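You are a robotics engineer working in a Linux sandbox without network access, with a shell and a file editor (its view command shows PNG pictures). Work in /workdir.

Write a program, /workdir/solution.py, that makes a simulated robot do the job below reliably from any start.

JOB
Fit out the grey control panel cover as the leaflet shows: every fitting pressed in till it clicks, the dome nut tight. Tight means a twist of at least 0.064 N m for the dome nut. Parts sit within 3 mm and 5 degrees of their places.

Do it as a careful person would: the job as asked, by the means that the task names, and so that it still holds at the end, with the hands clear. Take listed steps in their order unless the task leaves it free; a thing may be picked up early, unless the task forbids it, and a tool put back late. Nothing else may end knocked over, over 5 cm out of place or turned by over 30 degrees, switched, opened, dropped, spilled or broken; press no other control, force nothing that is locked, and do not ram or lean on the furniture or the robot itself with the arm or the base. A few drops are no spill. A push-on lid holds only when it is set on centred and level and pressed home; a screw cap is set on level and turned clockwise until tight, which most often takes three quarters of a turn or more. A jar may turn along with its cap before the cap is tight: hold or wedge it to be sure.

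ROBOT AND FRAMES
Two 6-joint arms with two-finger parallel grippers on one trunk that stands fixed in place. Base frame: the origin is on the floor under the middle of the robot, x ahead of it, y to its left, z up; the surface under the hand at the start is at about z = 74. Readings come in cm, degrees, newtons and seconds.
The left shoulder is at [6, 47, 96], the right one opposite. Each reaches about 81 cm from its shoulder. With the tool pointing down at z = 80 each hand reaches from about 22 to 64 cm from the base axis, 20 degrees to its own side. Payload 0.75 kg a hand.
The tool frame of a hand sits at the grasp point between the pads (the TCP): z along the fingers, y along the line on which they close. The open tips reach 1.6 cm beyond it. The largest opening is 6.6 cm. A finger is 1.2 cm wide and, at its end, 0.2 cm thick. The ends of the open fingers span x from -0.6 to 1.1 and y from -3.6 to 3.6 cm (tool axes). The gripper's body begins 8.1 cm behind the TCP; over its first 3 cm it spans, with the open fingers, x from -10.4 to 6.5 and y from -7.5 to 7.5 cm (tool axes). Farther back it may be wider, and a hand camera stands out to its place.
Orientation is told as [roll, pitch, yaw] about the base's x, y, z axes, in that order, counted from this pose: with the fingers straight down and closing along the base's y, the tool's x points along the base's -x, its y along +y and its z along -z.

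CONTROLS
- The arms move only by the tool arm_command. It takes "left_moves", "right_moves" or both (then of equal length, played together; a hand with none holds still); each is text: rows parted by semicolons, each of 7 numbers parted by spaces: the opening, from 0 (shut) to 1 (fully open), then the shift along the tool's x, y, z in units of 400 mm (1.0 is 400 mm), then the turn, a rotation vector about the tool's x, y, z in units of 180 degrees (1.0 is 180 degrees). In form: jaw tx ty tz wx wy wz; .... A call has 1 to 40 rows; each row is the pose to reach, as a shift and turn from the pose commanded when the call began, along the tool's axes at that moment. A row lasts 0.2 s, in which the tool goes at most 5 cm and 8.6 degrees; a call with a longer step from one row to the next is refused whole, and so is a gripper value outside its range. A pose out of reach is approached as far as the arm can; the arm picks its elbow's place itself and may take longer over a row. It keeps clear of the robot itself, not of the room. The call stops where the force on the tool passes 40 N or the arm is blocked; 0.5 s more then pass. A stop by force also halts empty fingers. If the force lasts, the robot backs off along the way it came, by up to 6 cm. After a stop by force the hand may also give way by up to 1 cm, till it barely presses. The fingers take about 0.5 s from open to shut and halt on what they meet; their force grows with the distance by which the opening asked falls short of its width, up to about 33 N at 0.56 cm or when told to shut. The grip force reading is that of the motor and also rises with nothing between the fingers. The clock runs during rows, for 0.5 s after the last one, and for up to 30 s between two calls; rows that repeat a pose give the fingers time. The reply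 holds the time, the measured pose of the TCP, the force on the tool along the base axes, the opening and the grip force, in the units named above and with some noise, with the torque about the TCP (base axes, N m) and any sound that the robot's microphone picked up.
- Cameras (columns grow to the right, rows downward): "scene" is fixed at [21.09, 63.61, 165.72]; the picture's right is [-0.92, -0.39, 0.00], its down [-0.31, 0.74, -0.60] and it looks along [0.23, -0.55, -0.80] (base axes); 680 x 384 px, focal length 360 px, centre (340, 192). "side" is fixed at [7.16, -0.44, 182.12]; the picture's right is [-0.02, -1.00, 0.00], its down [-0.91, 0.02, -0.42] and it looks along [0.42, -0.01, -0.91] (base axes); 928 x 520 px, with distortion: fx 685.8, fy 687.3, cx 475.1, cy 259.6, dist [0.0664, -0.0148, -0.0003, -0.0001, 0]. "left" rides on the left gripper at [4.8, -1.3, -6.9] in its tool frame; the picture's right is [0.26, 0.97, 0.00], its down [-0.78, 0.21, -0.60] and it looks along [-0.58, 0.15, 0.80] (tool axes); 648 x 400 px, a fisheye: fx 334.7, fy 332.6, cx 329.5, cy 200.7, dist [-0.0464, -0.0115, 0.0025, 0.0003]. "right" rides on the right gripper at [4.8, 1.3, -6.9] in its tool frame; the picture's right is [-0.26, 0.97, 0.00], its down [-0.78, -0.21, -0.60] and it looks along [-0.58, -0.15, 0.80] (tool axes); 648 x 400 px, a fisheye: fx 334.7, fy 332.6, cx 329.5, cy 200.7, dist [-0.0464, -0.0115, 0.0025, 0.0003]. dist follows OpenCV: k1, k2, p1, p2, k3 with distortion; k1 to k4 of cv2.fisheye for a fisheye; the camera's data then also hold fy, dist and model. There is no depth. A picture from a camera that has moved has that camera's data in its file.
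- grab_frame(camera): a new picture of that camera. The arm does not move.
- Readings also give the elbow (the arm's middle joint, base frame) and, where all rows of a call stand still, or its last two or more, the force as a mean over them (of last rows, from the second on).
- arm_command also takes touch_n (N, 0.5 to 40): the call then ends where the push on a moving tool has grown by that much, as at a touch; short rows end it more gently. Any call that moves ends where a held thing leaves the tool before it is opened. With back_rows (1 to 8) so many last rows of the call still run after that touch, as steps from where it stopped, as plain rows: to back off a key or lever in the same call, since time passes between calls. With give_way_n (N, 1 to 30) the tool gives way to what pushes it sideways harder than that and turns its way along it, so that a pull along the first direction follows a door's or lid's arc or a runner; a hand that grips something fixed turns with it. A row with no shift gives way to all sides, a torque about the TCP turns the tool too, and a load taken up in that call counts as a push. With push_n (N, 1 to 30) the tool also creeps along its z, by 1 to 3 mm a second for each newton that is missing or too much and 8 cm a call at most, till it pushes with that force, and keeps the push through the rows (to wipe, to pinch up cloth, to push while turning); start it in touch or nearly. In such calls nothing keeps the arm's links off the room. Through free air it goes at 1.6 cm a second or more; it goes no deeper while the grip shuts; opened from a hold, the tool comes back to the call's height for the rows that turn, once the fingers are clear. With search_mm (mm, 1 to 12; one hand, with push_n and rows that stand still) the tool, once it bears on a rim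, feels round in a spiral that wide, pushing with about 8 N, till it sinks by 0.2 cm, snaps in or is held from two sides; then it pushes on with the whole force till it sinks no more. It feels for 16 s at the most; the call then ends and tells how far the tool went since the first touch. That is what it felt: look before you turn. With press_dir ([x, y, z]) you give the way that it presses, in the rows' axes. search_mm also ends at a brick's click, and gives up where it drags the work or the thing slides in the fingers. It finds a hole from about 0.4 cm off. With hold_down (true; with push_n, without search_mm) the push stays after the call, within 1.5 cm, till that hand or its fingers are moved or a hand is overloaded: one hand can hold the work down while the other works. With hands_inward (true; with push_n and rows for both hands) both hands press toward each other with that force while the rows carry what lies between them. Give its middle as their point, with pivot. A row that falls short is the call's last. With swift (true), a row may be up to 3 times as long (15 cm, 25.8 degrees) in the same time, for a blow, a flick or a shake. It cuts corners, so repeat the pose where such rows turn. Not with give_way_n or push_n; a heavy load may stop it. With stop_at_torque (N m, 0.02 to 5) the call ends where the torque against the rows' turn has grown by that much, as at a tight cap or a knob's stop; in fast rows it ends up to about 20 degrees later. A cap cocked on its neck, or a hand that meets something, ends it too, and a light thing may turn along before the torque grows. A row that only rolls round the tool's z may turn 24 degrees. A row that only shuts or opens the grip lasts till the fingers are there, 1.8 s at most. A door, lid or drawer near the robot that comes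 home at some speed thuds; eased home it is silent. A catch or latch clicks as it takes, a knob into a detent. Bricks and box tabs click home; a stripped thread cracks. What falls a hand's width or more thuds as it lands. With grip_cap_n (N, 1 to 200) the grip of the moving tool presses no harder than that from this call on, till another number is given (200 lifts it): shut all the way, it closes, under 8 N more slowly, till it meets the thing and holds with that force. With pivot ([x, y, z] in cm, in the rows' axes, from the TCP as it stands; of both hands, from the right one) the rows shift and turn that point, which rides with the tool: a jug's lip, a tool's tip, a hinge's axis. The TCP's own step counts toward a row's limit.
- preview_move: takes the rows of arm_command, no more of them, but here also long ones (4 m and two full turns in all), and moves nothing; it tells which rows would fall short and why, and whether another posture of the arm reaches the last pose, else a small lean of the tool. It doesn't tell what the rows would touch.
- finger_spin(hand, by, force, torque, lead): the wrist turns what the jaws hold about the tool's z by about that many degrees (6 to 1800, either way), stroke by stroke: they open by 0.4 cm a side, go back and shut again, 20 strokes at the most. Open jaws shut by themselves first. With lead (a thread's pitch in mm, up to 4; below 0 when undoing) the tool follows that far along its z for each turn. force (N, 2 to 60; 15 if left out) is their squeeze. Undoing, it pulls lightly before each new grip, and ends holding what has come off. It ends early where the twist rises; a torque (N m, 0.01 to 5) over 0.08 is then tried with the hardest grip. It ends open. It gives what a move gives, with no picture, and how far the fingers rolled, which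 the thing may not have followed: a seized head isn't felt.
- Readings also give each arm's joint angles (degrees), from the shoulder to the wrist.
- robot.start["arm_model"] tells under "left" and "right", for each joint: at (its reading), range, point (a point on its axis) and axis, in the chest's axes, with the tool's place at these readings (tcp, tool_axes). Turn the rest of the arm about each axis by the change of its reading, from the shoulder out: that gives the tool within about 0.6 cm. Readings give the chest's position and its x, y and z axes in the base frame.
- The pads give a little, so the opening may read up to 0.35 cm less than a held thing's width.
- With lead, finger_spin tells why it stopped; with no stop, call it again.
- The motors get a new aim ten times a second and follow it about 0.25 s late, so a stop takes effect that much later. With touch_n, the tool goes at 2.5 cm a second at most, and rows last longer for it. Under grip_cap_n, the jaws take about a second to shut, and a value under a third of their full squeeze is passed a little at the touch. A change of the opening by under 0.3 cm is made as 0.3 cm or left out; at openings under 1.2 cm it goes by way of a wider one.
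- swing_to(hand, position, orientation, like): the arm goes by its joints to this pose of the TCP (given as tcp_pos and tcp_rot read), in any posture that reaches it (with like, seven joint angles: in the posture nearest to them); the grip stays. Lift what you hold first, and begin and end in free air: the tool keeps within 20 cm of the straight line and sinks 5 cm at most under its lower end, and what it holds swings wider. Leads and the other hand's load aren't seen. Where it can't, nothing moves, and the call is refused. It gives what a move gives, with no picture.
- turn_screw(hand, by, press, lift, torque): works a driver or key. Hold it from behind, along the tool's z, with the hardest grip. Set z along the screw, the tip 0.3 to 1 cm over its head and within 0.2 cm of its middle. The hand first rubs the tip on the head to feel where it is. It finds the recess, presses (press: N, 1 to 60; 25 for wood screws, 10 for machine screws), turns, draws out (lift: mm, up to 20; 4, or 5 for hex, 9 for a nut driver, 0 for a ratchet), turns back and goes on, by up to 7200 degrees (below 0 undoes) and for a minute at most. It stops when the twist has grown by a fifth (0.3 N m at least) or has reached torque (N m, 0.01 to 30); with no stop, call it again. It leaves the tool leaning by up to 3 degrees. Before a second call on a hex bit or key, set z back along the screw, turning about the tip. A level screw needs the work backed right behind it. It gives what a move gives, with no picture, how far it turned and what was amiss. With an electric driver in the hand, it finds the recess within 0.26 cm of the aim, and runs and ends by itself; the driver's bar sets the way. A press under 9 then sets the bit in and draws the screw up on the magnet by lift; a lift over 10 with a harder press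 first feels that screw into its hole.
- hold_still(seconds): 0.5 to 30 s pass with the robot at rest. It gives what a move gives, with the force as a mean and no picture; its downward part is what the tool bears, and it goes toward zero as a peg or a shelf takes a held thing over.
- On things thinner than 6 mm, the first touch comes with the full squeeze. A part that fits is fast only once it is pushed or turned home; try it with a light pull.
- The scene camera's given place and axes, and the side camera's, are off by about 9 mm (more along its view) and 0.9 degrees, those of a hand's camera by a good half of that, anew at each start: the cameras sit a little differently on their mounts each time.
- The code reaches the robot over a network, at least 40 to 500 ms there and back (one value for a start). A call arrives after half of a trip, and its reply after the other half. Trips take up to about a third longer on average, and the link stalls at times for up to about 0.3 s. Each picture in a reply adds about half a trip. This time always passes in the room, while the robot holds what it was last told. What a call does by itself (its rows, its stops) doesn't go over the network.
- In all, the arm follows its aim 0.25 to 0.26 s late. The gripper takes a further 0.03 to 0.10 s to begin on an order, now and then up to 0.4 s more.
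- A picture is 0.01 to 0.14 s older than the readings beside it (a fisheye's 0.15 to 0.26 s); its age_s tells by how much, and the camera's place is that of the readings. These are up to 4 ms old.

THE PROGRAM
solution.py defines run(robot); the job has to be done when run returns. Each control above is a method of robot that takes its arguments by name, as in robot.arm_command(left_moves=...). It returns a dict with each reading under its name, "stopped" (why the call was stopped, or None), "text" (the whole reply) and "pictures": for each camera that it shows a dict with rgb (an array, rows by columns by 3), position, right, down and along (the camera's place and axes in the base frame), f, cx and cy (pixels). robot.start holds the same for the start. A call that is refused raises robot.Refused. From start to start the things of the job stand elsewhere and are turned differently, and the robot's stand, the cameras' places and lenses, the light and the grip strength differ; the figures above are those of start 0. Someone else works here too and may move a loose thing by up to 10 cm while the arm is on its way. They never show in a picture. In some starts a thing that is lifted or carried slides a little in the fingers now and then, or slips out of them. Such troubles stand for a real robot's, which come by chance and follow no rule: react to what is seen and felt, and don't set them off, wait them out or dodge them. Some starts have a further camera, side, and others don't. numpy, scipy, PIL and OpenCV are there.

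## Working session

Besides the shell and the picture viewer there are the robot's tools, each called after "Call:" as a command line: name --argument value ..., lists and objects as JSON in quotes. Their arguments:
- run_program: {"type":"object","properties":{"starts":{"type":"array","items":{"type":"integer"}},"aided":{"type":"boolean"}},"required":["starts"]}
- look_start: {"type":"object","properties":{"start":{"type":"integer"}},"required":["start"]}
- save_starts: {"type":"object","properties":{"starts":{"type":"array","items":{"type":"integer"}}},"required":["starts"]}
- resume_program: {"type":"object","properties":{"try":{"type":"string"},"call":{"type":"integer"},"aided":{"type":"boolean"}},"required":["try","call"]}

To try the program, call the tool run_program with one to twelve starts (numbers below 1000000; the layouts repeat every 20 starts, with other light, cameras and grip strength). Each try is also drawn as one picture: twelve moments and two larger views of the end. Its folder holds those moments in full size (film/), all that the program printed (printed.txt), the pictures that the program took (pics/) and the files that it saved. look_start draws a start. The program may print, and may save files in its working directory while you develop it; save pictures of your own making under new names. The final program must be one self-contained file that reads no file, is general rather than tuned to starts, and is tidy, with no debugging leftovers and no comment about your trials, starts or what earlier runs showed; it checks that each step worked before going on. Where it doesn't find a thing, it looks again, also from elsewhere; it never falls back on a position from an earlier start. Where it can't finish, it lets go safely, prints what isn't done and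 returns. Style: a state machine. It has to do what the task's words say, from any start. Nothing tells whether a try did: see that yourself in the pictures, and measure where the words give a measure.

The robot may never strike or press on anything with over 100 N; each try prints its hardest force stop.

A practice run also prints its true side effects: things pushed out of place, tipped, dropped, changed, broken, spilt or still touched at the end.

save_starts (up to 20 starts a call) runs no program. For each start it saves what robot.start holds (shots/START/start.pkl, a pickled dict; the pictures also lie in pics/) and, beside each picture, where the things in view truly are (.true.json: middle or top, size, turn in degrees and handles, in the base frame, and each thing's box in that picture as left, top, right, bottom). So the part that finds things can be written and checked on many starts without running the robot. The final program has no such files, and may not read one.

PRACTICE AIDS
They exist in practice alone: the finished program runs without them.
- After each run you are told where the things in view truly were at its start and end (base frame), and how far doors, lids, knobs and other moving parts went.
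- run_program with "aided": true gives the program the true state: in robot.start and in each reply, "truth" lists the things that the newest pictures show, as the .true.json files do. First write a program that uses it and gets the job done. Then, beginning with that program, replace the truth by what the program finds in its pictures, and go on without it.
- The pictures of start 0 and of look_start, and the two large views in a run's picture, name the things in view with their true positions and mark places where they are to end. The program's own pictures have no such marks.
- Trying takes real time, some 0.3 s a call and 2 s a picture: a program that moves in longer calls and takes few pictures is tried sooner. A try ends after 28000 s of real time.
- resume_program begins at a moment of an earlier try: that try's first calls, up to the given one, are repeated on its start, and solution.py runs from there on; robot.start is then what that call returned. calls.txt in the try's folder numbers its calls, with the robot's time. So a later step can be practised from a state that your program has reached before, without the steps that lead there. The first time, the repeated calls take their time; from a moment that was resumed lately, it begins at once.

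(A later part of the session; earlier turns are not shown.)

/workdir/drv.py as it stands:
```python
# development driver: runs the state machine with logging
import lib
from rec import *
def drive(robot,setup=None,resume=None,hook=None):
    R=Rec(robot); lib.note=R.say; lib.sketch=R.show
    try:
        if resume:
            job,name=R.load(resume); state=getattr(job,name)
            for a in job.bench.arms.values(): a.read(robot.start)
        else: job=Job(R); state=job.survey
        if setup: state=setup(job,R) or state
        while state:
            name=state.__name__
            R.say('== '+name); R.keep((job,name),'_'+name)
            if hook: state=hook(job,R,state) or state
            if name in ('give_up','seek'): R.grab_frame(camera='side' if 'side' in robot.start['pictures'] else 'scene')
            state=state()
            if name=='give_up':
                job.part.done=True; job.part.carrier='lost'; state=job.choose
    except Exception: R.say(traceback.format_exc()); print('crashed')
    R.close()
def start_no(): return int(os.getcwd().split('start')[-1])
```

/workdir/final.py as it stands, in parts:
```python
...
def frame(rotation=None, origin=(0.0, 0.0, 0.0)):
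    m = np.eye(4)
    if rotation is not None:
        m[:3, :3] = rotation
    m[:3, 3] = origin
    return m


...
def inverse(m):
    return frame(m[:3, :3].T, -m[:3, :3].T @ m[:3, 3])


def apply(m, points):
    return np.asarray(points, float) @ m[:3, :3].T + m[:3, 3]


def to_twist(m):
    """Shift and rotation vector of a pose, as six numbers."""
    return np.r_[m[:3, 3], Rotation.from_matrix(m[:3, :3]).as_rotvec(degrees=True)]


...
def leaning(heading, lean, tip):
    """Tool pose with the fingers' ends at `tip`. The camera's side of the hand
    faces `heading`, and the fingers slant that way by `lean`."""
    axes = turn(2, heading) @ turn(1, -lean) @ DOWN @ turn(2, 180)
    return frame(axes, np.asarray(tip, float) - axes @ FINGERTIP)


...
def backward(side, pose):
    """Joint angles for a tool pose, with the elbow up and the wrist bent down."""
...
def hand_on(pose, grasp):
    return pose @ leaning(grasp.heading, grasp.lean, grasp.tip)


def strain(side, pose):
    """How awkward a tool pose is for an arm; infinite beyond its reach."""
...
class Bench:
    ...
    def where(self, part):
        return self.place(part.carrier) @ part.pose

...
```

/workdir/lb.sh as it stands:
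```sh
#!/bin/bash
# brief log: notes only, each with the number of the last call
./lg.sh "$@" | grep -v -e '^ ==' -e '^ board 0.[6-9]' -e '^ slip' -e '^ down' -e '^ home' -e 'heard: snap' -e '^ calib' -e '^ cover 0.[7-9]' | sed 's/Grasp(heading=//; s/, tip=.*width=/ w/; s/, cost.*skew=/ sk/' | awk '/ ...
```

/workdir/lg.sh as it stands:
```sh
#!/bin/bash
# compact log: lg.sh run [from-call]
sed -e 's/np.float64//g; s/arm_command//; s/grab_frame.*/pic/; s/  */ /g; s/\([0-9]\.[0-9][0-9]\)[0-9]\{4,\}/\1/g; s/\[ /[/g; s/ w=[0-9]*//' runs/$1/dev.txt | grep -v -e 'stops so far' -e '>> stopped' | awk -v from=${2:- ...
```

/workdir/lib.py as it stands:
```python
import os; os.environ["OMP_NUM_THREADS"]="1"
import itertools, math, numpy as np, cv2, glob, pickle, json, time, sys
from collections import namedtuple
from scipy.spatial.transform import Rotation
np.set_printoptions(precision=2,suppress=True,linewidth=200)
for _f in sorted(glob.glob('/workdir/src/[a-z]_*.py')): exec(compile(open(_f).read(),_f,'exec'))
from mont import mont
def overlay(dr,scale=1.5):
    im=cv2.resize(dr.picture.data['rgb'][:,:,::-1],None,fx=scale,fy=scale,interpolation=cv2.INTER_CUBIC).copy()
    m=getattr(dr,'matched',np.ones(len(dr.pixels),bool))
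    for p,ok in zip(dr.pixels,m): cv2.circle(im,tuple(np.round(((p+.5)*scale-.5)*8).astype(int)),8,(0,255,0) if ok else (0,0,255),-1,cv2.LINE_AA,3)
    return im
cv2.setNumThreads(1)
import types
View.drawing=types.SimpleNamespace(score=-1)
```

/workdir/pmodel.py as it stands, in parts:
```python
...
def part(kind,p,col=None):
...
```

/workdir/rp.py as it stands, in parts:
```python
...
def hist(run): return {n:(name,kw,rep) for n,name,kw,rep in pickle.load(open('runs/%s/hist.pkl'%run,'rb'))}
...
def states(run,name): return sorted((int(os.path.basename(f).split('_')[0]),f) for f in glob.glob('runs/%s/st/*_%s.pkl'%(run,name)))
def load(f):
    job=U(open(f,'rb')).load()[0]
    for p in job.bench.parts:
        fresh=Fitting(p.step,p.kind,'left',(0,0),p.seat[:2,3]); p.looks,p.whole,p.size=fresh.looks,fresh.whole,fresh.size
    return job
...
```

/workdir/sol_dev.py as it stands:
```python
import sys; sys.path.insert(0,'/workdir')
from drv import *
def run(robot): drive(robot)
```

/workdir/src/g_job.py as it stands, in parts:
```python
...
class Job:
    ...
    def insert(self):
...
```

View /workdir/v/a.png

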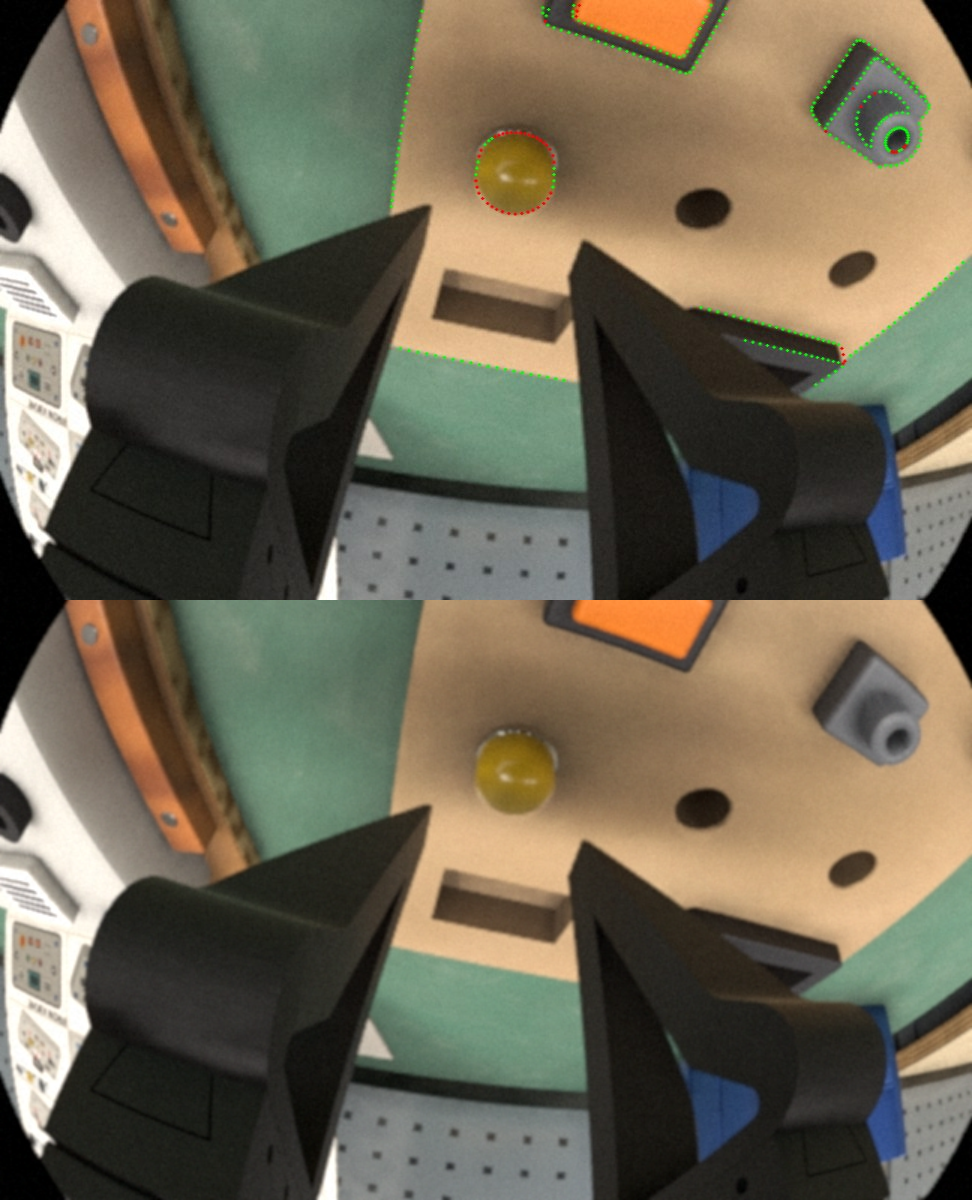

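```bash
cd /workdir && cat > sc.py <<'E'
import re,glob,sys,collections,numpy as np
S=collections.defaultdict(list);H=collections.defaultdict(list)
for d in sorted(glob.glob('runs/%s_start*'%sys.argv[1])):
    kind=None;last=None
    for l in open(d+'/dev.txt'):
        m=re.match(r'\s+PLAN (.*?) (left|right|None)',l)
        if m: kind=m.group(1)
        m=re.match(r'\s+part (\d\.\d\d)',l)
        if m: S[kind].append(float(m.group(1)))
        m=re.match(r'\s+held (\d\.\d\d)',l)
        if m: last=max(last or 0,float(m.group(1)))
        elif last is not None: H[kind].append(last); last=None
for k in S: print('%-12s'%k,len(S[k]),'part',np.round(np.percentile(S[k],[0,10,25,50,90]),2),'held',np.round(np.percentile(H[k],[0,10,25,50,90]),2))
E
python3 sc.py 028; ./lb.sh 028_start119 | grep -A32 "PLAN yellow" | head -50
```

```text
rivet        56 part [0.54 0.6  0.68 0.76 0.92] held [0.72 0.8  0.85 0.9  0.94]
grille       46 part [0.7  0.76 0.78 0.99 0.99] held [0.04 0.59 0.9  0.92 0.99]
grommet      24 part [0.73 0.75 0.82 0.85 0.93] held [0.58 0.67 0.7  0.76 0.97]
green lamp   12 part [0.73 0.74 0.8  0.86 0.91] held [0.82 0.86 0.88 0.88 0.93]
yellow lamp  26 part [0.   0.13 0.18 0.32 0.49] held [0.76 0.82 0.84 0.88 0.91]
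red lamp     25 part [0.49 0.79 0.9  0.93 0.98] held [0.28 0.48 0.81 0.84 0.94]
key          28 part [0.22 0.79 0.83 0.88 0.93] held [0.73 0.78 0.84 0.89 0.96]
collar       12 part [0.74 0.75 0.81 0.82 0.84] held [0.96 0.97 0.97 0.98 0.98]
gland        12 part [0.62 0.68 0.69 0.72 0.77] held [0.84 0.9  0.92 0.94 0.96]
bezel        15 part [0.51 0.74 0.76 0.79 0.84] held [0.61 0.69 0.81 0.84 0.93]
nut          25 part [0.24 0.31 0.35 0.42 0.7 ] held [0.9  0.9  0.9  0.92 0.98]
stop button  14 part [0.27 0.43 0.8  0.82 0.9 ] held [0.8  0.82 0.83 0.85 0.91]
window       29 part [0.36 0.5  0.64 0.78 0.9 ] held [0.58 0.72 0.79 0.85 0.97]
#208 PLAN yellow lamp left 2.9 0, lean=-20 w1.9, cost=0.0) 
#212 left 0.80 surprise 0.6
#212 part 0.14 off [0. -0.01 0.04 -0.01 0.13 0.02]
#213 RESULT seek yellow lamp left [52.09 34.38 76.19]
#216 still there? 0.49
#216 spot left [50.64 34.73 -23.59] [51. 34.63 77.4 ] 0.59
#216 PLAN yellow lamp left 2.9 0, lean=-20 w1.9, cost=0.0) 
#219 left 0.84 surprise 0.8
#219 part 0.25 off [0.1 0.03 0.04 -0.08 0.18 0.02]
#220 RESULT seek yellow lamp left [51.02 34.62 77.41]
#223 still there? 0.32
#223 spot left [50.47 34.67 -23.59] [50.93 34.58 77.4 ] 0.70
#223 PLAN yellow lamp left 2.9 0, lean=-20 w1.9, cost=0.0) 
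#226 left 0.86 surprise 0.8
#226 part 0.30 off [0.12 0.04 0.05 -0.11 0.15 0.01]
#227 RESULT seek yellow lamp left [50.95 34.58 77.41]
#230 still there? 0.16
#230 spot left [50.55 34.78 -23.59] [50.92 34.68 77.4 ] 0.51
#230 PLAN yellow lamp left 2.9 0, lean=-20 w1.9, cost=0.0) 
#233 left 0.83 surprise 0.5
#233 part 0.19 off [0.11 -0.03 0.04 -0. 0.11 0.02]
#234 RESULT seek yellow lamp left [50.93 34.67 77.4 ]
#237 still there? 0.09
#237 spot left [50.53 34.72 -23.58] [51.03 34.61 77.4 ] 0.41
#240 still there? 0.29
#240 spot left [49.78 34.87 -23.58] [50.25 34.76 77.41] 0.50
#240 PLAN yellow lamp left 3.0 0, lean=-20 w1.9, cost=0.0) 
#243 left 0.84 surprise 0.6
#243 part 0.36 off [0.59 0.1 0.03 -0.05 0.13 0.01]
#243 miss [-0.6 0.11 -0.02 0.17 -0.03 -0.2 ]
#246 opening 0.0 for 1.9
#250 RESULT seek yellow lamp left [50.27 34.76 77.4 ]
#253 still there? 0.12
#253 spot left [50.32 34.81 -23.58] [50.72 34.7 77.4 ] 0.54
#253 PLAN yellow lamp left 2.9 0, lean=-20 w1.9, cost=0.0) 
#256 left 0.84 surprise 0.6
#256 part 0.36 off [0.23 0.01 0.02 -0.03 0.17 0. ]
#256 miss [-0.39 -0.04 -0.06 0.11 0.14 -0.28]
#259 opening 0.0 for 1.9
#263 RESULT seek yellow lamp left [50.73 34.7 77.4 ]
#266 still there? 0.21
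#266 spot left [50.48 34.75 -23.59] [50.78 34.7 77.4 ] 0.55
#266 PLAN yellow lamp left 2.9 0, lean=-20 w1.9, cost=0.0) 
#269 left 0.83 surprise 0.5
#269 part 0.33 off [0.2 0.02 0.02 -0.03 0.11 -0.01]
#269 miss [-0.32 0.16 -0.12 0.28 0.06 0.09]
#272 opening 0.0 for 1.9
#276 RESULT seek yellow lamp left [50.79 34.7 77.4 ]
#279 still there? 0.16
#279 spot left [50.39 34.75 -23.59] [50.98 34.66 77.4 ] 0.52
```

```bash
cd /workdir && ./lb.sh 028_start118 0 200 | head -120; ls runs/028_start118 runs/028_start118/ov | head -60 | tr '\n' ' '
```

```text
#4 find right 0.99 [0. 0. 0. 0. 48.02 -23.71 76.17 26.21 0. 0. 0. 0. ]
#7 find cover 0.96 [0. 0. 0. 0. 47.9 -23.5 76.21 25.96 52.34 5.91 79.2 -0.1 ]
#11 find cover 0.97 [0. 0. 0. 0. 48.41 -24.59 76.26 26.18 53.22 4.87 79.23 0.22]
#14 find left 0.98 [56.66 33.86 76.28 -12.92 48.49 -24.73 76.25 26.16 53.35 4.73 79.19 0.22]
#14 PLAN rivet left 2.7 0, lean=-15 w1.6, cost=0.0) 
#17 left 0.93 surprise 1.2
#17 part 0.84 off [0. 0.04 0.01 0.29 0.13 0.1 ]
#17 miss [-0.04 -0.26 -0.15 -0.42 0.14 -0.54]
#20 opening 1.44 for 1.6
#23 held 0.95 [0. -0. -0.02 -0. -0.26 -0. ]
#23 vs survey [0.02 -0.01 0.02 0.06 -0.06 0.35] change [-0.41 0.26 0.03]
#25 peck [0. 0.] landed [-0.18 0.15 0.44 0.1 0.52 0.11] depth 0.86 Fz 5
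#27 force 12 [61.44 19.43 79.55] [15. -7.3 14.7]
#31 RESULT rivet True 1 ['snap']
#31 PLAN rivet left 0.0 0, lean=0 w1.6, cost=0.0) 
#34 left 0.90 surprise 0.8
#34 part 0.55 off [0. -0. 0.02 0.21 0.03 0.11]
#34 miss [-0.14 0.05 -0.12 -0.5 -0.17 -0.43]
#37 opening 1.41 for 1.6
#40 held 0.93 [0.05 -0.01 0. 0. 0.21 0. ]
#40 vs survey [-0.06 0.01 0.02 0. -0.06 0.23] change [0.04 0.05 -0.01]
#42 peck [0. 0.] landed [-0.01 0.06 0.74 -0.03 0.17 0.1 ] depth 0.56 Fz 4
#44 force 12 [45.74 19.46 79.43] [3.8 -1.8 21.7]
#48 RESULT rivet True 1 ['snap']
#48 PLAN rivet right 7.8 0, lean=25 w1.6, cost=0.0) 
#52 right 0.93 surprise 1.8
#52 part 0.85 off [-0.04 0. -0.03 -0.42 0.05 -0.1 ]
#52 miss [0.73 -0.07 0.13 0.13 -0.69 0.14]
#55 right 0.94 surprise 0.5
#55 part 0.74 off [0. -0.01 -0.01 -0.17 0.02 -0.01]
#55 miss [0.17 -0.01 0.39 0.05 -0.64 -0.17]
#56 >> right hand out of reach, approached as far as the arm can: row 1 (row 1: the arm would meet the robot's body; short by 0.3 cm and 0.0 degrees)
#58 >> right hand out of reach, approached as far as the arm can: row 1 (row 1: the arm would meet the robot's body; short by 0.8 cm and 1.0 degrees)
#59 opening 0.0 for 1.6
#63 RESULT seek rivet right [32.4 -31.26 76.35]
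#66 still there? 0.90
#66 PLAN rivet right 7.6 0, lean=25 w1.6, cost=0.0) 
#69 right 0.95 surprise 0.9
#69 part 0.80 off [-0.03 -0.01 -0.02 -0.16 0.02 -0.13]
#69 miss [-0.03 0.19 0.05 0.16 0.18 0.4 ]
#70 >> right hand out of reach, approached as far as the arm can: row 2 (row 2: the arm would meet the robot's body; short by 0.8 cm and 0.0 degrees)
#71 >> right hand out of reach, approached as far as the arm can: row 2 (row 2: the arm would meet the robot's body; short by 0.6 cm and 0.0 degrees)
#72 >> right hand out of reach, approached as far as the arm can: row 2 (row 2: the arm would meet the robot's body; short by 0.5 cm and 0.0 degrees)
#73 opening 0.0 for 1.6
#77 RESULT seek rivet right [32.33 -31.32 76.37]
#80 still there? 0.90
#80 PLAN rivet right 7.6 0, lean=25 w1.6, cost=0.0) 
#83 right 0.95 surprise 0.5
#83 part 0.78 off [-0.01 -0.01 -0.02 -0.11 0.03 -0.09]
#83 miss [-0.08 -0.01 0.03 -0.23 0.05 0.47]
#84 >> right hand out of reach, approached as far as the arm can: row 2 (row 2: the arm would meet the robot's body; short by 0.8 cm and 0.0 degrees)
#85 >> right hand out of reach, approached as far as the arm can: row 2 (row 2: the arm would meet the robot's body; short by 0.6 cm and 0.0 degrees)
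#86 >> right hand out of reach, approached as far as the arm can: row 2 (row 2: the arm would meet the robot's body; short by 0.6 cm and 0.0 degrees)
#87 opening 0.0 for 1.6
#91 RESULT seek rivet right [32.34 -31.33 76.38]
#94 still there? 0.89
#94 PLAN rivet right 7.6 0, lean=25 w1.6, cost=0.0) 
#97 right 0.95 surprise 0.7
#97 part 0.78 off [-0.01 0. -0.03 -0.13 0.02 -0.13]
#97 miss [-0.05 -0.02 -0.06 -0.01 0.14 0.11]
#98 >> right hand out of reach, approached as far as the arm can: row 1 (row 1: the arm would meet the robot's body; short by 0.5 cm and 0.0 degrees)
#99 >> right hand out of reach, approached as far as the arm can: row 2 (row 2: the arm would meet the robot's body; short by 0.7 cm and 0.0 degrees)
#100 >> right hand out of reach, approached as far as the arm can: row 2 (row 2: the arm would meet the robot's body; short by 0.5 cm and 0.0 degrees)
#101 opening 0.0 for 1.6
#105 RESULT seek rivet right [32.32 -31.33 76.38]
#108 still there? 0.89
#108 PLAN rivet right 7.6 0, lean=25 w1.6, cost=0.0) 
#111 right 0.96 surprise 0.5
#111 part 0.74 off [-0.02 0. -0.02 -0.08 -0. -0.08]
#111 miss [-0.07 0.05 0. -0.23 0.18 0.57]
#112 >> right hand out of reach, approached as far as the arm can: row 2 (row 2: the arm would meet the robot's body; short by 1.0 cm and 0.0 degrees)
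#113 >> right hand out of reach, approached as far as the arm can: row 2 (row 2: the arm would meet the robot's body; short by 0.6 cm and 0.0 degrees)
#114 >> right hand out of reach, approached as far as the arm can: row 2 (row 2: the arm would meet the robot's body; short by 0.6 cm and 0.0 degrees)
#115 opening 0.0 for 1.6
#119 RESULT seek rivet right [32.3 -31.34 76.38]
#122 still there? 0.90
#122 PLAN rivet right 7.6 0, lean=25 w1.6, cost=0.0) 
#125 right 0.96 surprise 0.5
#125 part 0.80 off [-0. -0. -0.02 -0.09 -0.01 -0.09]
#125 miss [-0.07 0.06 -0.1 -0.19 0.52 0.29]
#126 >> right hand out of reach, approached as far as the arm can: row 1 (row 1: the arm would meet the robot's body; short by 0.6 cm and 0.0 degrees)
#127 >> right hand out of reach, approached as far as the arm can: row 2 (row 2: the arm would meet the robot's body; short by 0.6 cm and 0.0 degrees)
#128 >> right hand out of reach, approached as far as the arm can: row 2 (row 2: the arm would meet the robot's body; short by 0.6 cm and 0.0 degrees)
#129 opening 0.0 for 1.6
#133 RESULT seek rivet right [32.3 -31.35 76.39]
#136 still there? 0.91
#136 PLAN rivet right 7.6 0, lean=25 w1.6, cost=0.0) 
#139 right 0.96 surprise 0.5
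#139 part 0.65 off [0. -0. -0.01 -0.09 -0.02 -0.13]
#139 miss [-0.14 -0.02 -0.17 -0.2 0.49 0.62]
#140 >> right hand out of reach, approached as far as the arm can: row 1 (row 1: the arm would meet the robot's body; short by 0.6 cm and 0.0 degrees)
#141 >> right hand out of reach, approached as far as the arm can: row 2 (row 2: the arm would meet the robot's body; short by 0.6 cm and 0.0 degrees)
#142 >> right hand out of reach, approached as far as the arm can: row 2 (row 2: the arm would meet the robot's body; short by 0.7 cm and 0.0 degrees)
#143 opening 0.0 for 1.6
#147 RESULT seek rivet right [32.29 -31.35 76.39]
#150 still there? 0.90
#151 RESULT GIVE UP rivet right 6.57
#154 PLAN rivet right 0.0 0, lean=0 w1.6, cost=0.0) 
#157 right 0.89 surprise 2.0
#157 part 0.93 off [0.09 -0. 0.1 -0.29 -0.1 -0.07]
#157 miss [-0.33 -0.11 -0.33 -0.04 0.95 0.26]
#160 opening 1.44 for 1.6
#163 held 0.88 [0.02 0. -0. -0. 0.47 0. ]
#163 vs survey [0. 0.04 0.02 0.05 -0.06 -0.2 ] change [0. -0.15 -0.06]
#165 peck [0. 0.] landed [-0.13 -0.09 0.63 -0.01 0.35 -0.37] depth 0.67 Fz 4
#167 force 12 [45.42 -10.23 79.42] [0.1 -0.3 19.8]
#171 RESULT rivet True 1 ['snap']
#171 PLAN grille right 18.8 180, lean=-5 w5.6, cost=0.84) relay
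#174 right 0.92 surprise 1.6
#174 part 0.86 off [0.07 0.02 0.06 -0.3 -0.18 -0.09]
#174 miss [-0.05 -0.07 -0.04 0.37 0.24 -0.16]
#176 opening 5.49 for 5.6
#179 held 1.00 [0. -0. 0.01 -0.1 -0.07 0.09]
#181 stood [0.06 0.17 -0.04 0.45 -0.15 0.18]
#184 PLAN grille right 14.3 0, lean=30 w5.6, cost=0.84) 
#186 >> right hand out of reach, approached as far as the arm can: row 11 (row 11: the arm would meet the robot's body; short by 1.4 cm and 0.0 degrees)
#188 part 0.99 off [-0.15 -0.06 -0. -0. 0. -0.15]
#188 miss [0.07 -0.09 1.47 -0.15 -0.08 0.21]
#189 >> right hand out of reach, approached as far as the arm can: row 2 (row 2: the arm would meet the robot's body; short by 0.5 cm and 0.0 degrees)
#191 part 0.76 off [0.11 -0.04 0. 0. -0. -0.16]
runs/028_start118: calls.txt dev.txt film film.png hist.pkl ov pics printed.txt solution.py st  runs/028_start118/ov: 004_right.jpg 007_cover.jpg 011_cover.jpg 014_left.jpg 017_left.jpg 017_part.jpg 023_cover.jpg 023_held.jpg 034_left.jpg 034_part.jpg 040_cover.jpg 040_held.jpg 052_part.jpg 052_right.jpg 055_part.jpg 055_right.jpg 066_seek.jpg 069_part.jpg 069_right.jpg 080_seek.jpg 083_part.jpg 083_right.jpg 094_seek.jpg 097_part.jpg 097_right.jpg 1002_cover.jpg 1005_cover.jpg 1005_held.jpg 1027_cover.jpg 1027_seated.jpg 1030_cover.jpg 1030_part.jpg 1034_seek.jpg 1037_seek.jpg 1040_seek.jpg 1043_seek.jpg 1046_cover.jpg 1046_part.jpg 1050_seek.jpg 1053_seek.jpg 1056_seek.jpg 1059_seek.jpg 1066_part.jpg 1066_right.jpg 1073_held.jpg 1082_part.jpg 1089_cover.jpg 
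```

```bash
cd /workdir && grep -l "robot's body" runs/*/dev.txt | tr '\n' ' '; echo; grep -h ">>" runs/02[5-8]*/dev.txt | sed 's/[0-9.]\+/N/g' | sort | uniq -c | sort -rn | head -20; ./lb.sh 028_start118 184 330 | head -70
```

```text
runs/028_start118/dev.txt 
   1267       >> stops so far: N, the hardest at N N
    203       >> heard: snap
     67       >> right hand out of reach, approached as far as the arm can: row N (row N: the arm would meet the robot's body; short by N cm and N degrees)
     30       >> stopped in row N (left hand): the torque grew by the amount asked; the commanded pose is now the measured one
     15       >> heard: pop
     10       >> stopped in row N (left hand): the force on the tool passed its limit at N N (the readings are from after the stop); the commanded pose is now the measured one
      6       >> left hand out of reach, approached as far as the arm can: row N (row N: the arm is stretched; short by N cm and N degrees)
      6       >> left hand out of reach, approached as far as the arm can: row N (row N: joint N at its end (N is at the shoulder); short by N cm and N degrees)
      2       >> stopped in row N (left hand): the held thing left the tool; the commanded pose is now the measured one
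      1       >> stopped in row N (right hand): the force on the tool passed its limit at N N (the readings are from after the stop); the commanded pose is now the measured one
      1       >> heard: thud
#184 PLAN grille right 14.3 0, lean=30 w5.6, cost=0.84) 
#186 >> right hand out of reach, approached as far as the arm can: row 11 (row 11: the arm would meet the robot's body; short by 1.4 cm and 0.0 degrees)
#188 part 0.99 off [-0.15 -0.06 -0. -0. 0. -0.15]
#188 miss [0.07 -0.09 1.47 -0.15 -0.08 0.21]
#189 >> right hand out of reach, approached as far as the arm can: row 2 (row 2: the arm would meet the robot's body; short by 0.5 cm and 0.0 degrees)
#191 part 0.76 off [0.11 -0.04 0. 0. -0. -0.16]
#191 miss [-0.22 -0.28 1.27 -0.33 0.04 0.28]
#194 part 0.78 off [0.12 -0.06 0. 0. -0. -0.19]
#194 miss [0.05 -0.17 0.72 -0.14 0.01 0.17]
#195 >> right hand out of reach, approached as far as the arm can: row 2 (row 2: the arm would meet the robot's body; short by 0.4 cm and 0.0 degrees)
#196 >> right hand out of reach, approached as far as the arm can: row 1 (row 1: the arm would meet the robot's body; short by 0.4 cm and 0.0 degrees)
#197 >> right hand out of reach, approached as far as the arm can: row 3 (row 3: the arm would meet the robot's body; short by 1.2 cm and 0.0 degrees)
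#198 >> right hand out of reach, approached as far as the arm can: row 2 (row 2: the arm would meet the robot's body; short by 0.4 cm and 0.0 degrees)
#199 opening 0.0 for 5.6
#203 RESULT seek grille table [33.06 3.17 75. ]
#206 spot table [32.96 3.22 30.18] [32.9 3.12 75. ] 0.98
#206 spot table [47.06 0.52 0.18] [47.07 0.49 75. ] 0.15
#206 spot table [47.06 3.82 0.18] [47.09 3.86 75. ] 0.24
#206 spot table [47.06 8.77 0.18] [47.13 8.76 75. ] 0.15
#206 PLAN grille right 14.3 0, lean=30 w5.6, cost=0.84) 
#207 >> right hand out of reach, approached as far as the arm can: row 39 (row 39: the arm would meet the robot's body; short by 1.4 cm and 0.0 degrees)
#210 part 0.99 off [-0.03 -0.08 -0.01 -0. 0. -0.1 ]
#210 miss [0.07 -0.12 1.36 -0.46 0.11 -0.04]
#211 >> right hand out of reach, approached as far as the arm can: row 2 (row 2: the arm would meet the robot's body; short by 0.6 cm and 0.0 degrees)
#213 part 0.99 off [-0.02 -0.09 -0.01 -0. 0. -0.18]
#213 miss [0.04 -0.15 1.27 -0.59 0.15 -0.01]
#214 >> right hand out of reach, approached as far as the arm can: row 3 (row 3: the arm would meet the robot's body; short by 0.5 cm and 0.0 degrees)
#216 part 0.99 off [-0.01 -0.1 -0.01 -0. 0. -0.13]
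#216 miss [0.03 -0.16 1.23 -0.59 0.14 0.04]
#217 >> right hand out of reach, approached as far as the arm can: row 3 (row 3: the arm would meet the robot's body; short by 0.5 cm and 0.0 degrees)
#218 >> right hand out of reach, approached as far as the arm can: row 2 (row 2: the arm would meet the robot's body; short by 0.8 cm and 0.0 degrees)
#219 >> right hand out of reach, approached as far as the arm can: row 3 (row 3: the arm would meet the robot's body; short by 0.5 cm and 0.0 degrees)
#220 >> right hand out of reach, approached as far as the arm can: row 3 (row 3: the arm would meet the robot's body; short by 0.5 cm and 0.0 degrees)
#221 opening 0.0 for 5.6
#225 RESULT seek grille table [32.9 3.12 75. ]
#228 spot table [33.1 3.17 30.2 ] [32.69 2.93 75. ] 0.80
#228 spot table [47.05 -0.13 0.2 ] [47.12 -0.15 75. ] 0.14
#228 spot table [47.2 3.47 0.2 ] [47.14 3.48 75. ] 0.21
#228 spot table [47.2 7.37 0.2 ] [47.19 7.36 75. ] 0.13
#228 PLAN grille right 14.3 0, lean=30 w5.6, cost=0.84) 
#229 >> right hand out of reach, approached as far as the arm can: row 39 (row 39: the arm would meet the robot's body; short by 1.3 cm and 0.0 degrees)
#232 part 0.77 off [0.56 -0.02 0. 0. 0. -0.34]
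#232 miss [-0.55 -0.5 1.43 -0.21 -0.04 0.5 ]
#233 >> right hand out of reach, approached as far as the arm can: row 4 (row 4: the arm would meet the robot's body; short by 0.3 cm and 0.0 degrees)
#235 part 0.76 off [0.54 -0.06 0. 0. -0. -0.33]
#235 miss [-0.05 0.05 0.74 0.04 -0.13 0.28]
#238 part 0.78 off [0.56 -0.05 0. 0. -0. -0.3 ]
#238 miss [-0.01 0.12 0.79 0.17 -0.16 0.3 ]
#239 >> right hand out of reach, approached as far as the arm can: row 2 (row 2: the arm would meet the robot's body; short by 0.5 cm and 0.0 degrees)
#240 >> right hand out of reach, approached as far as the arm can: row 1 (row 1: the arm would meet the robot's body; short by 0.6 cm and 0.0 degrees)
#241 >> right hand out of reach, approached as far as the arm can: row 2 (row 2: the arm would meet the robot's body; short by 0.3 cm and 0.0 degrees)
#242 >> right hand out of reach, approached as far as the arm can: row 3 (row 3: the arm would meet the robot's body; short by 1.1 cm and 0.0 degrees)
#243 opening 0.0 for 5.6
#247 RESULT seek grille table [32.69 2.93 75. ]
#250 spot table [33.04 3.13 30.36] [32.93 3.07 75. ] 0.94
#250 spot table [47.14 -0.47 0.36] [47.14 -0.47 75. ] 0.31
#250 spot table [47.14 6.28 0.36] [47.2 6.28 75. ] 0.22
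#250 spot table [47.14 2.98 0.36] [47.19 3.01 75. ] 0.20
#250 PLAN grille right 14.3 0, lean=30 w5.6, cost=0.84) 
#251 >> right hand out of reach, approached as far as the arm can: row 39 (row 39: the arm would meet the robot's body; short by 1.4 cm and 0.0 degrees)
#254 part 0.99 off [-0.01 -0.01 -0. -0. 0. -0.29]
#254 miss [-0.1 -0.03 1.47 -0.03 -0.13 0.29]
#255 >> right hand out of reach, approached as far as the arm can: row 3 (row 3: the arm would meet the robot's body; short by 0.6 cm and 0.0 degrees)
#257 part 0.99 off [-0.01 -0.03 -0.01 -0. 0. -0.3 ]
#257 miss [-0.16 0.13 0.93 -0.17 0.25 0.36]
#258 >> right hand out of reach, approached as far as the arm can: row 1 (row 1: the arm would meet the robot's body; short by 0.8 cm and 1.0 degrees)
#260 part 0.99 off [-0.01 -0.02 -0.01 -0. 0. -0.36]
#260 miss [-0.13 0.18 0.96 -0.1 0.31 0.37]
#261 >> right hand out of reach, approached as far as the arm can: row 3 (row 3: the arm would meet the robot's body; short by 0.4 cm and 0.0 degrees)
#262 >> right hand out of reach, approached as far as the arm can: row 1 (row 1: the arm would meet the robot's body; short by 0.4 cm and 0.0 degrees)
```

```bash
cd /workdir && python3 - <<'E'
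from rp import *
h=hist('028_start118')
for n in (52,58,72,86,186,189,197,219):
    name,kw,rep=h[n]
    if 'right_tcp_pos' not in rep: continue
    axes=Rotation.from_euler('xyz',rep['right_tcp_rot'],degrees=True).as_matrix()@DOWN
    p=frame(axes,rep['right_tcp_pos'])
    print(n,'tcp',p[:3,3],'x',p[:3,0],'z',p[:3,2],'wrist',p[:3,3]-HAND*p[:3,2],'elbow',rep.get('right_elbow'),'q',backward('right',p))
print(h[58][2]['text'])
for n,f in states('028_start118','approach')[2:12]:
    j=load(f); g=hand_on(j.bench.where(j.part)@j.plan.source,j.plan.grasp); print(n,j.part.kind,g[:3,3],g[:3,0],g[:3,2],backward('right',g))
E
grep -h -m3 -A6 preview_move runs/*/dev.txt | head -20
```

```text
58 tcp [ 31.17 -29.56  79.08] x [ 0.89 -0.15  0.43] z [ 0.42 -0.06 -0.9 ] wrist [ 22.69 -28.34  97.12] elbow [13.99, -38.1, 124.11] q [ 48.19 -66.91 131.16 -63.47  23.53 -63.47]
72 tcp [ 30.62 -29.78  79.28] x [0.91 0.01 0.42] z [ 0.42  0.02 -0.91] wrist [ 22.31 -30.09  97.44] elbow [13.5, -39.2, 124.6] q [ 46.04 -69.32 134.3  -68.67  18.05 -69.84]
86 tcp [ 30.54 -29.9   79.3 ] x [0.91 0.01 0.42] z [ 0.42  0.01 -0.91] wrist [ 22.23 -30.19  97.46] elbow [13.38, -39.3, 124.67] q [ 46.01 -69.51 134.56 -68.81  18.07 -69.8 ]
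186 tcp [30.87  3.71 80.26] x [0.69 0.49 0.53] z [ 0.44  0.29 -0.85] wrist [21.98 -2.16 97.16] elbow [14.0, -24.68, 115.3] q [  70.38  -39.15   76.39  -37.63   31.66 -115.83]
189 tcp [30.8   3.67 80.06] x [0.69 0.49 0.53] z [ 0.44  0.29 -0.85] wrist [21.97 -2.18 97.  ] elbow [14.01, -24.61, 115.2] q [  70.39  -39.     76.48  -37.48   31.52 -115.97]
197 tcp [31.04  3.8  79.5 ] x [0.69 0.49 0.53] z [ 0.44  0.29 -0.85] wrist [22.24 -2.03 96.46] elbow [14.21, -24.3, 114.81] q [  70.15  -38.01   75.8   -37.52   31.21 -115.87]
219 tcp [30.73  3.4  79.76] x [0.7  0.49 0.52] z [ 0.44  0.28 -0.85] wrist [21.92 -2.22 96.78] elbow [14.01, -24.51, 115.2] q [  70.43  -38.83   76.66  -37.4    31.93 -115.91]
time_s: 118.1
left_tcp_pos: [39.8, 36.65, 91.43]
left_tcp_rot: [3.8, 0.9, -15.1]
left_ft_force: [-0.3, -0.4, 1.6]
left_wrist_torque: [0.09, 0.06, 0.04]
left_gripper_width: 2.4
left_grasp_force: 0.0
left_joint angles: [19.1, 6.1, 0.0, 111.3, -4.1, 63.8, 5.8]
left_elbow: [14.6, 44.01, 125.2]
right_tcp_pos: [31.17, -29.56, 79.08]
right_tcp_rot: [-0.7, 25.4, 170.2]
right_ft_force: [-4.4, -4.6, 3.7]
right_wrist_torque: [-0.11, 0.0, -0.15]
right_gripper_width: 3.0
right_grasp_force: 0.1
right_joint angles: [48.2, 11.8, 0.0, 142.4, -63.5, 23.6, -63.4]
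right_elbow: [13.99, -38.1, 124.11]
right hand out of reach, approached as far as the arm can: row 1 (row 1: the arm would meet the robot's body; short by 0.8 cm and 1.0 degrees)
right joints allow a turn about the tool's z of: [240.0, -110.0]
chest position: [-0.0, 0.0, 95.99]
chest axes: [[1.0, 0.0, 0.0], [0.0, 1.0, 0.0], [0.0, 0.0, 1.0]]
49 rivet [ 31.64 -31.26  77.99] [ 0.88 -0.22  0.42] [ 0.41 -0.1  -0.91] [ 45.58 -64.67 131.38 -65.91  23.6  -58.64]
66 rivet [ 31.42 -31.24  78.13] [ 0.9  -0.07  0.42] [ 0.42 -0.03 -0.91] [ 44.05 -66.27 134.05 -75.1   19.18 -59.83]
80 rivet [ 31.41 -31.25  78.14] [ 0.9  -0.07  0.42] [ 0.42 -0.03 -0.91] [ 44.05 -66.29 134.06 -75.04  19.2  -59.85]
94 rivet [ 31.4  -31.26  78.14] [ 0.9  -0.07  0.42] [ 0.42 -0.03 -0.91] [ 44.06 -66.32 134.09 -75.02  19.21 -59.85]
108 rivet [ 31.38 -31.26  78.15] [ 0.9  -0.08  0.42] [ 0.42 -0.04 -0.91] [ 44.09 -66.33 134.11 -75.    19.23 -59.82]
122 rivet [ 31.37 -31.26  78.15] [ 0.9  -0.08  0.42] [ 0.42 -0.04 -0.91] [ 44.1  -66.34 134.12 -74.98  19.24 -59.8 ]
136 rivet [ 31.36 -31.27  78.15] [ 0.9  -0.08  0.42] [ 0.42 -0.04 -0.91] [ 44.11 -66.36 134.15 -75.    19.25 -59.76]
154 rivet [ 34.68 -35.76  78.21] [-0.9  -0.43  0.  ] [ 0.  0. -1.] [ 21.4  -62.47 118.73   0.    33.74  -3.79]
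171 grille [ 48.57 -24.79  78.27] [-0.9  -0.42 -0.09] [ 0.08  0.04 -1.  ] [ 27.65 -42.35  80.28  -0.29  47.07   2.58]
184 grille [32.15  2.64 76.71] [0.75 0.44 0.5 ] [ 0.43  0.25 -0.87] [  68.57  -34.85   75.31  -37.51   30.66 -112.1 ]
```

```bash
cd /workdir && cat > solution.py <<'E'
import sys; sys.path.insert(0,'/workdir')
from drv import *
def run(robot):
    job=Job(robot); rng=np.random.default_rng(0); out=[]
    for side in ('left','right'):
        arm=job.bench.arms[side]; n=0
        while n<260:
            tip=np.array([rng.uniform(24,42),rng.uniform(-8,50)*OUTWARD[side],rng.choice([75.4,76.6,79.5,86])])
            pose=leaning(rng.uniform(0,360),rng.uniform(-35,40),tip)
            wrist=pose[:3,3]-HAND*pose[:3,2]
            if strain(side,pose)>30 or wrist[0]>30: continue
            tw=to_twist(inverse(arm.reading)@pose)/(40,40,40,180,180,180)
            try: r=robot.preview_move(**{side+'_moves':' '.join('%.5f'%v for v in (1,*tw))})
            except robot.Refused as e: print(e); continue
            n+=1; out.append((side,pose,r['text']))
    pickle.dump(out,open('pv.pkl','wb'))
    print(r.keys())
E
```

```text
(no output)
```

Call:
run_program --starts '[118]' --aided true

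```text
start 118: the program ran to its end; ended at 172 s after 520 calls; force stops 0; side effects: none; picture: runs/029_start118/film.png
truly, at the start (base frame, cm): stop collar middle [46.8, -38.9, 76.2], turned -64.0 degrees; display bezel middle [59.0, 44.5, 76.2], turned -103.0 degrees; vent grille middle [56.6, 34.3, 76.2], turned -103.0 degrees; vent grille middle [48.7, -24.4, 76.2], turned -64.0 degrees; lamp lens middle [41.7, -26.2, 76.4], turned -64.0 degrees; lamp lens middle [49.4, 34.4, 76.4], turned -103.0 degrees; lamp lens middle [50.7, 39.8, 76.4], turned -103.0 degrees; push key middle [44.5, 36.6, 76.2], turned -103.0 degrees; push key middle [37.4, -29.4, 76.2], turned -64.0 degrees; rubber grommet middle [52.3, 46.6, 76.2], turned -103.0 degrees; rubber grommet middle [44.4, -31.5, 76.2], turned -64.0 degrees; cable gland middle [45.6, 43.0, 76.5], turned -103.0 degrees; push rivet middle [39.5, 37.3, 76.0], turned -103.0 degrees; push rivet middle [40.5, 42.2, 76.0], turned -103.0 degrees; push rivet middle [32.7, -31.1, 76.0], turned -64.0 degrees; push rivet middle [34.9, -35.6, 76.0], turned -64.0 degrees
truly, at the end (base frame, cm): stop collar middle [46.8, -38.9, 76.2], turned -64.0 degrees; display bezel middle [59.0, 44.5, 76.2], turned -103.0 degrees; vent grille middle [56.6, 34.3, 76.2], turned -103.0 degrees; vent grille middle [48.7, -24.4, 76.2], turned -64.0 degrees; lamp lens middle [41.7, -26.2, 76.4], turned -64.0 degrees; lamp lens middle [49.4, 34.4, 76.4], turned -103.0 degrees; lamp lens middle [50.7, 39.8, 76.4], turned -103.0 degrees; push key middle [44.5, 36.6, 76.2], turned -103.0 degrees; push key middle [37.4, -29.4, 76.2], turned -64.0 degrees; rubber grommet middle [52.3, 46.6, 76.2], turned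 -103.0 degrees; rubber grommet middle [44.4, -31.5, 76.2], turned -64.0 degrees; cable gland middle [45.6, 43.0, 76.5], turned -103.0 degrees; push rivet middle [39.5, 37.3, 76.0], turned -103.0 degrees; push rivet middle [40.5, 42.2, 76.0], turned -103.0 degrees; push rivet middle [32.7, -31.1, 76.0], turned -64.0 degrees; push rivet middle [34.9, -35.6, 76.0], turned -64.0 degrees
dict_keys(['stopped', 'text', 'every row is in reach', 'truth', 'pictures'])
```

```bash
cd /workdir && cp sol_dev.py solution.py && python3 - <<'E'
from rp import *
import re,collections
out=pickle.load(open('runs/029_start118/pv.pkl','rb'))
print(collections.Counter(re.sub(r'[-0-9.]+','N',t)[:150] for s,p,t in out).most_common(6))
rows=[]
for s,p,t in out:
    w=p[:3,3]-HAND*p[:3,2]; bad="robot's body" in t
    rows.append((OUTWARD[s]*w[1],w[0],w[2],bad,'in reach' in t))
R=np.array(rows,float)
for lo in range(-16,60,6):
    m=(R[:,0]>=lo)&(R[:,0]<lo+6)
    b=R[m&(R[:,3]>0)];g=R[m&(R[:,3]==0)]
    print(lo,'bad',len(b),np.sort(b[:,1])[-4:],'good',len(g),np.sort(g[:,1])[:4])
for s,p,t in out:
    w=p[:3,3]-HAND*p[:3,2]
    if "robot's body" in t and w[0]>22.5: print(s,w,p[:3,3],p[:3,0],re.findall(r'short by [0-9.]+',t))
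E
```

```text
[('every row is in reach', 410), ('right hand would fall short: row N (row N: joint N at its end (N is at the shoulder); short by N cm and N degrees; another posture of the arm reaches ', 29), ('left hand would fall short: row N (row N: joint N at its end (N is at the shoulder); short by N cm and N degrees; another posture of the arm reaches t', 25), ("right hand would fall short: row N (row N: the arm would meet the robot's body; short by N cm and N degrees; no clear posture reaches the last pose fr", 17), ("left hand would fall short: row N (row N: the arm would meet the robot's body; short by N cm and N degrees; no clear posture reaches the last pose fro", 15), ('right hand would fall short: row N (row N: the arm would meet the other arm; short by N cm and N degrees; another posture of the arm reaches the last ', 9)]
-16 bad 0 [] good 1 [21.02]
-10 bad 3 [15.24 17.9  21.18] good 27 [16.27 16.93 17.81 20.9 ]
-4 bad 2 [19.71 22.16] good 56 [12.93 17.85 18.07 18.13]
2 bad 5 [21.47 21.8  22.05 22.72] good 57 [15.58 19.12 19.26 19.53]
8 bad 3 [14.4  17.33 19.42] good 69 [17.56 17.64 19.79 20.31]
14 bad 2 [18.79 20.01] good 47 [11.6  20.05 20.21 20.39]
20 bad 4 [15.62 18.52 19.15 22.3 ] good 48 [12.62 18.44 19.29 19.83]
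26 bad 6 [17.94 19.88 21.26 24.71] good 43 [13.22 17.65 18.02 19.03]
32 bad 3 [17.57 18.16 18.61] good 39 [16.94 20.32 20.37 20.38]
38 bad 0 [] good 51 [13.93 17.05 18.25 21.68]
44 bad 2 [19.63 20.98] good 33 [20.11 20.14 20.91 22.28]
50 bad 1 [19.51] good 15 [21.47 24.46 25.3  25.98]
56 bad 1 [24.93] good 1 [29.22]
left [24.93 60.6  95.07] [24.61 50.04 78.12] [ 0.03  0.85 -0.53] ['short by 0.5']
left [24.71 29.38 94.69] [24.39 20.64 76.73] [-0.03 -0.9   0.44] ['short by 0.7']
right [22.72 -7.59 94.33] [ 25.12 -16.66  76.7 ] [ 0.23 -0.85  0.47] ['short by 1.1']
```

```bash
cd /workdir && python3 - <<'E'
from rp import *
L=pickle.load(open('layouts.pkl','rb')); print(type(L),len(L)); 
k=list(L)[0] if isinstance(L,dict) else 0
print(k,str(L[k])[:900])
out=pickle.load(open('runs/029_start118/pv.pkl','rb'))
# which tool point separates?
pts={'wrist':(0,0,-20),'back':(-10.4,0,-8.1),'back2':(-10.4,0,-11),'cam':(6.5,0,-7),'mid':(0,0,-12),'tcp':(0,0,0)}
bad=np.array(["robot's body" in t for s,p,t in out]); good=np.array(['in reach' in t for s,p,t in out])
for n,v in pts.items():
    P=np.array([apply(p,v) for s,p,t in out]); print(n,'bad x max %.1f'%P[bad,0].max(),'good below',(P[good,0]<P[bad,0].max()).sum(),'of',good.sum())
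E
grep -l "layouts.pkl" *.py
```

```text
<class 'dict'> 120
(0, 'side', 'left') [[ 1.    0.01 -0.   58.7 ]
 [-0.01  1.   -0.   35.22]
 [ 0.    0.    1.   76.2 ]
 [ 0.    0.    0.    1.  ]]
wrist bad x max 24.9 good below 136 of 410
back bad x max 32.7 good below 275 of 410
back2 bad x max 31.8 good below 265 of 410
cam bad x max 31.8 good below 344 of 410
mid bad x max 24.8 good below 77 of 410
tcp bad x max 30.4 good below 300 of 410
t4.py
t5.py
t6.py
```

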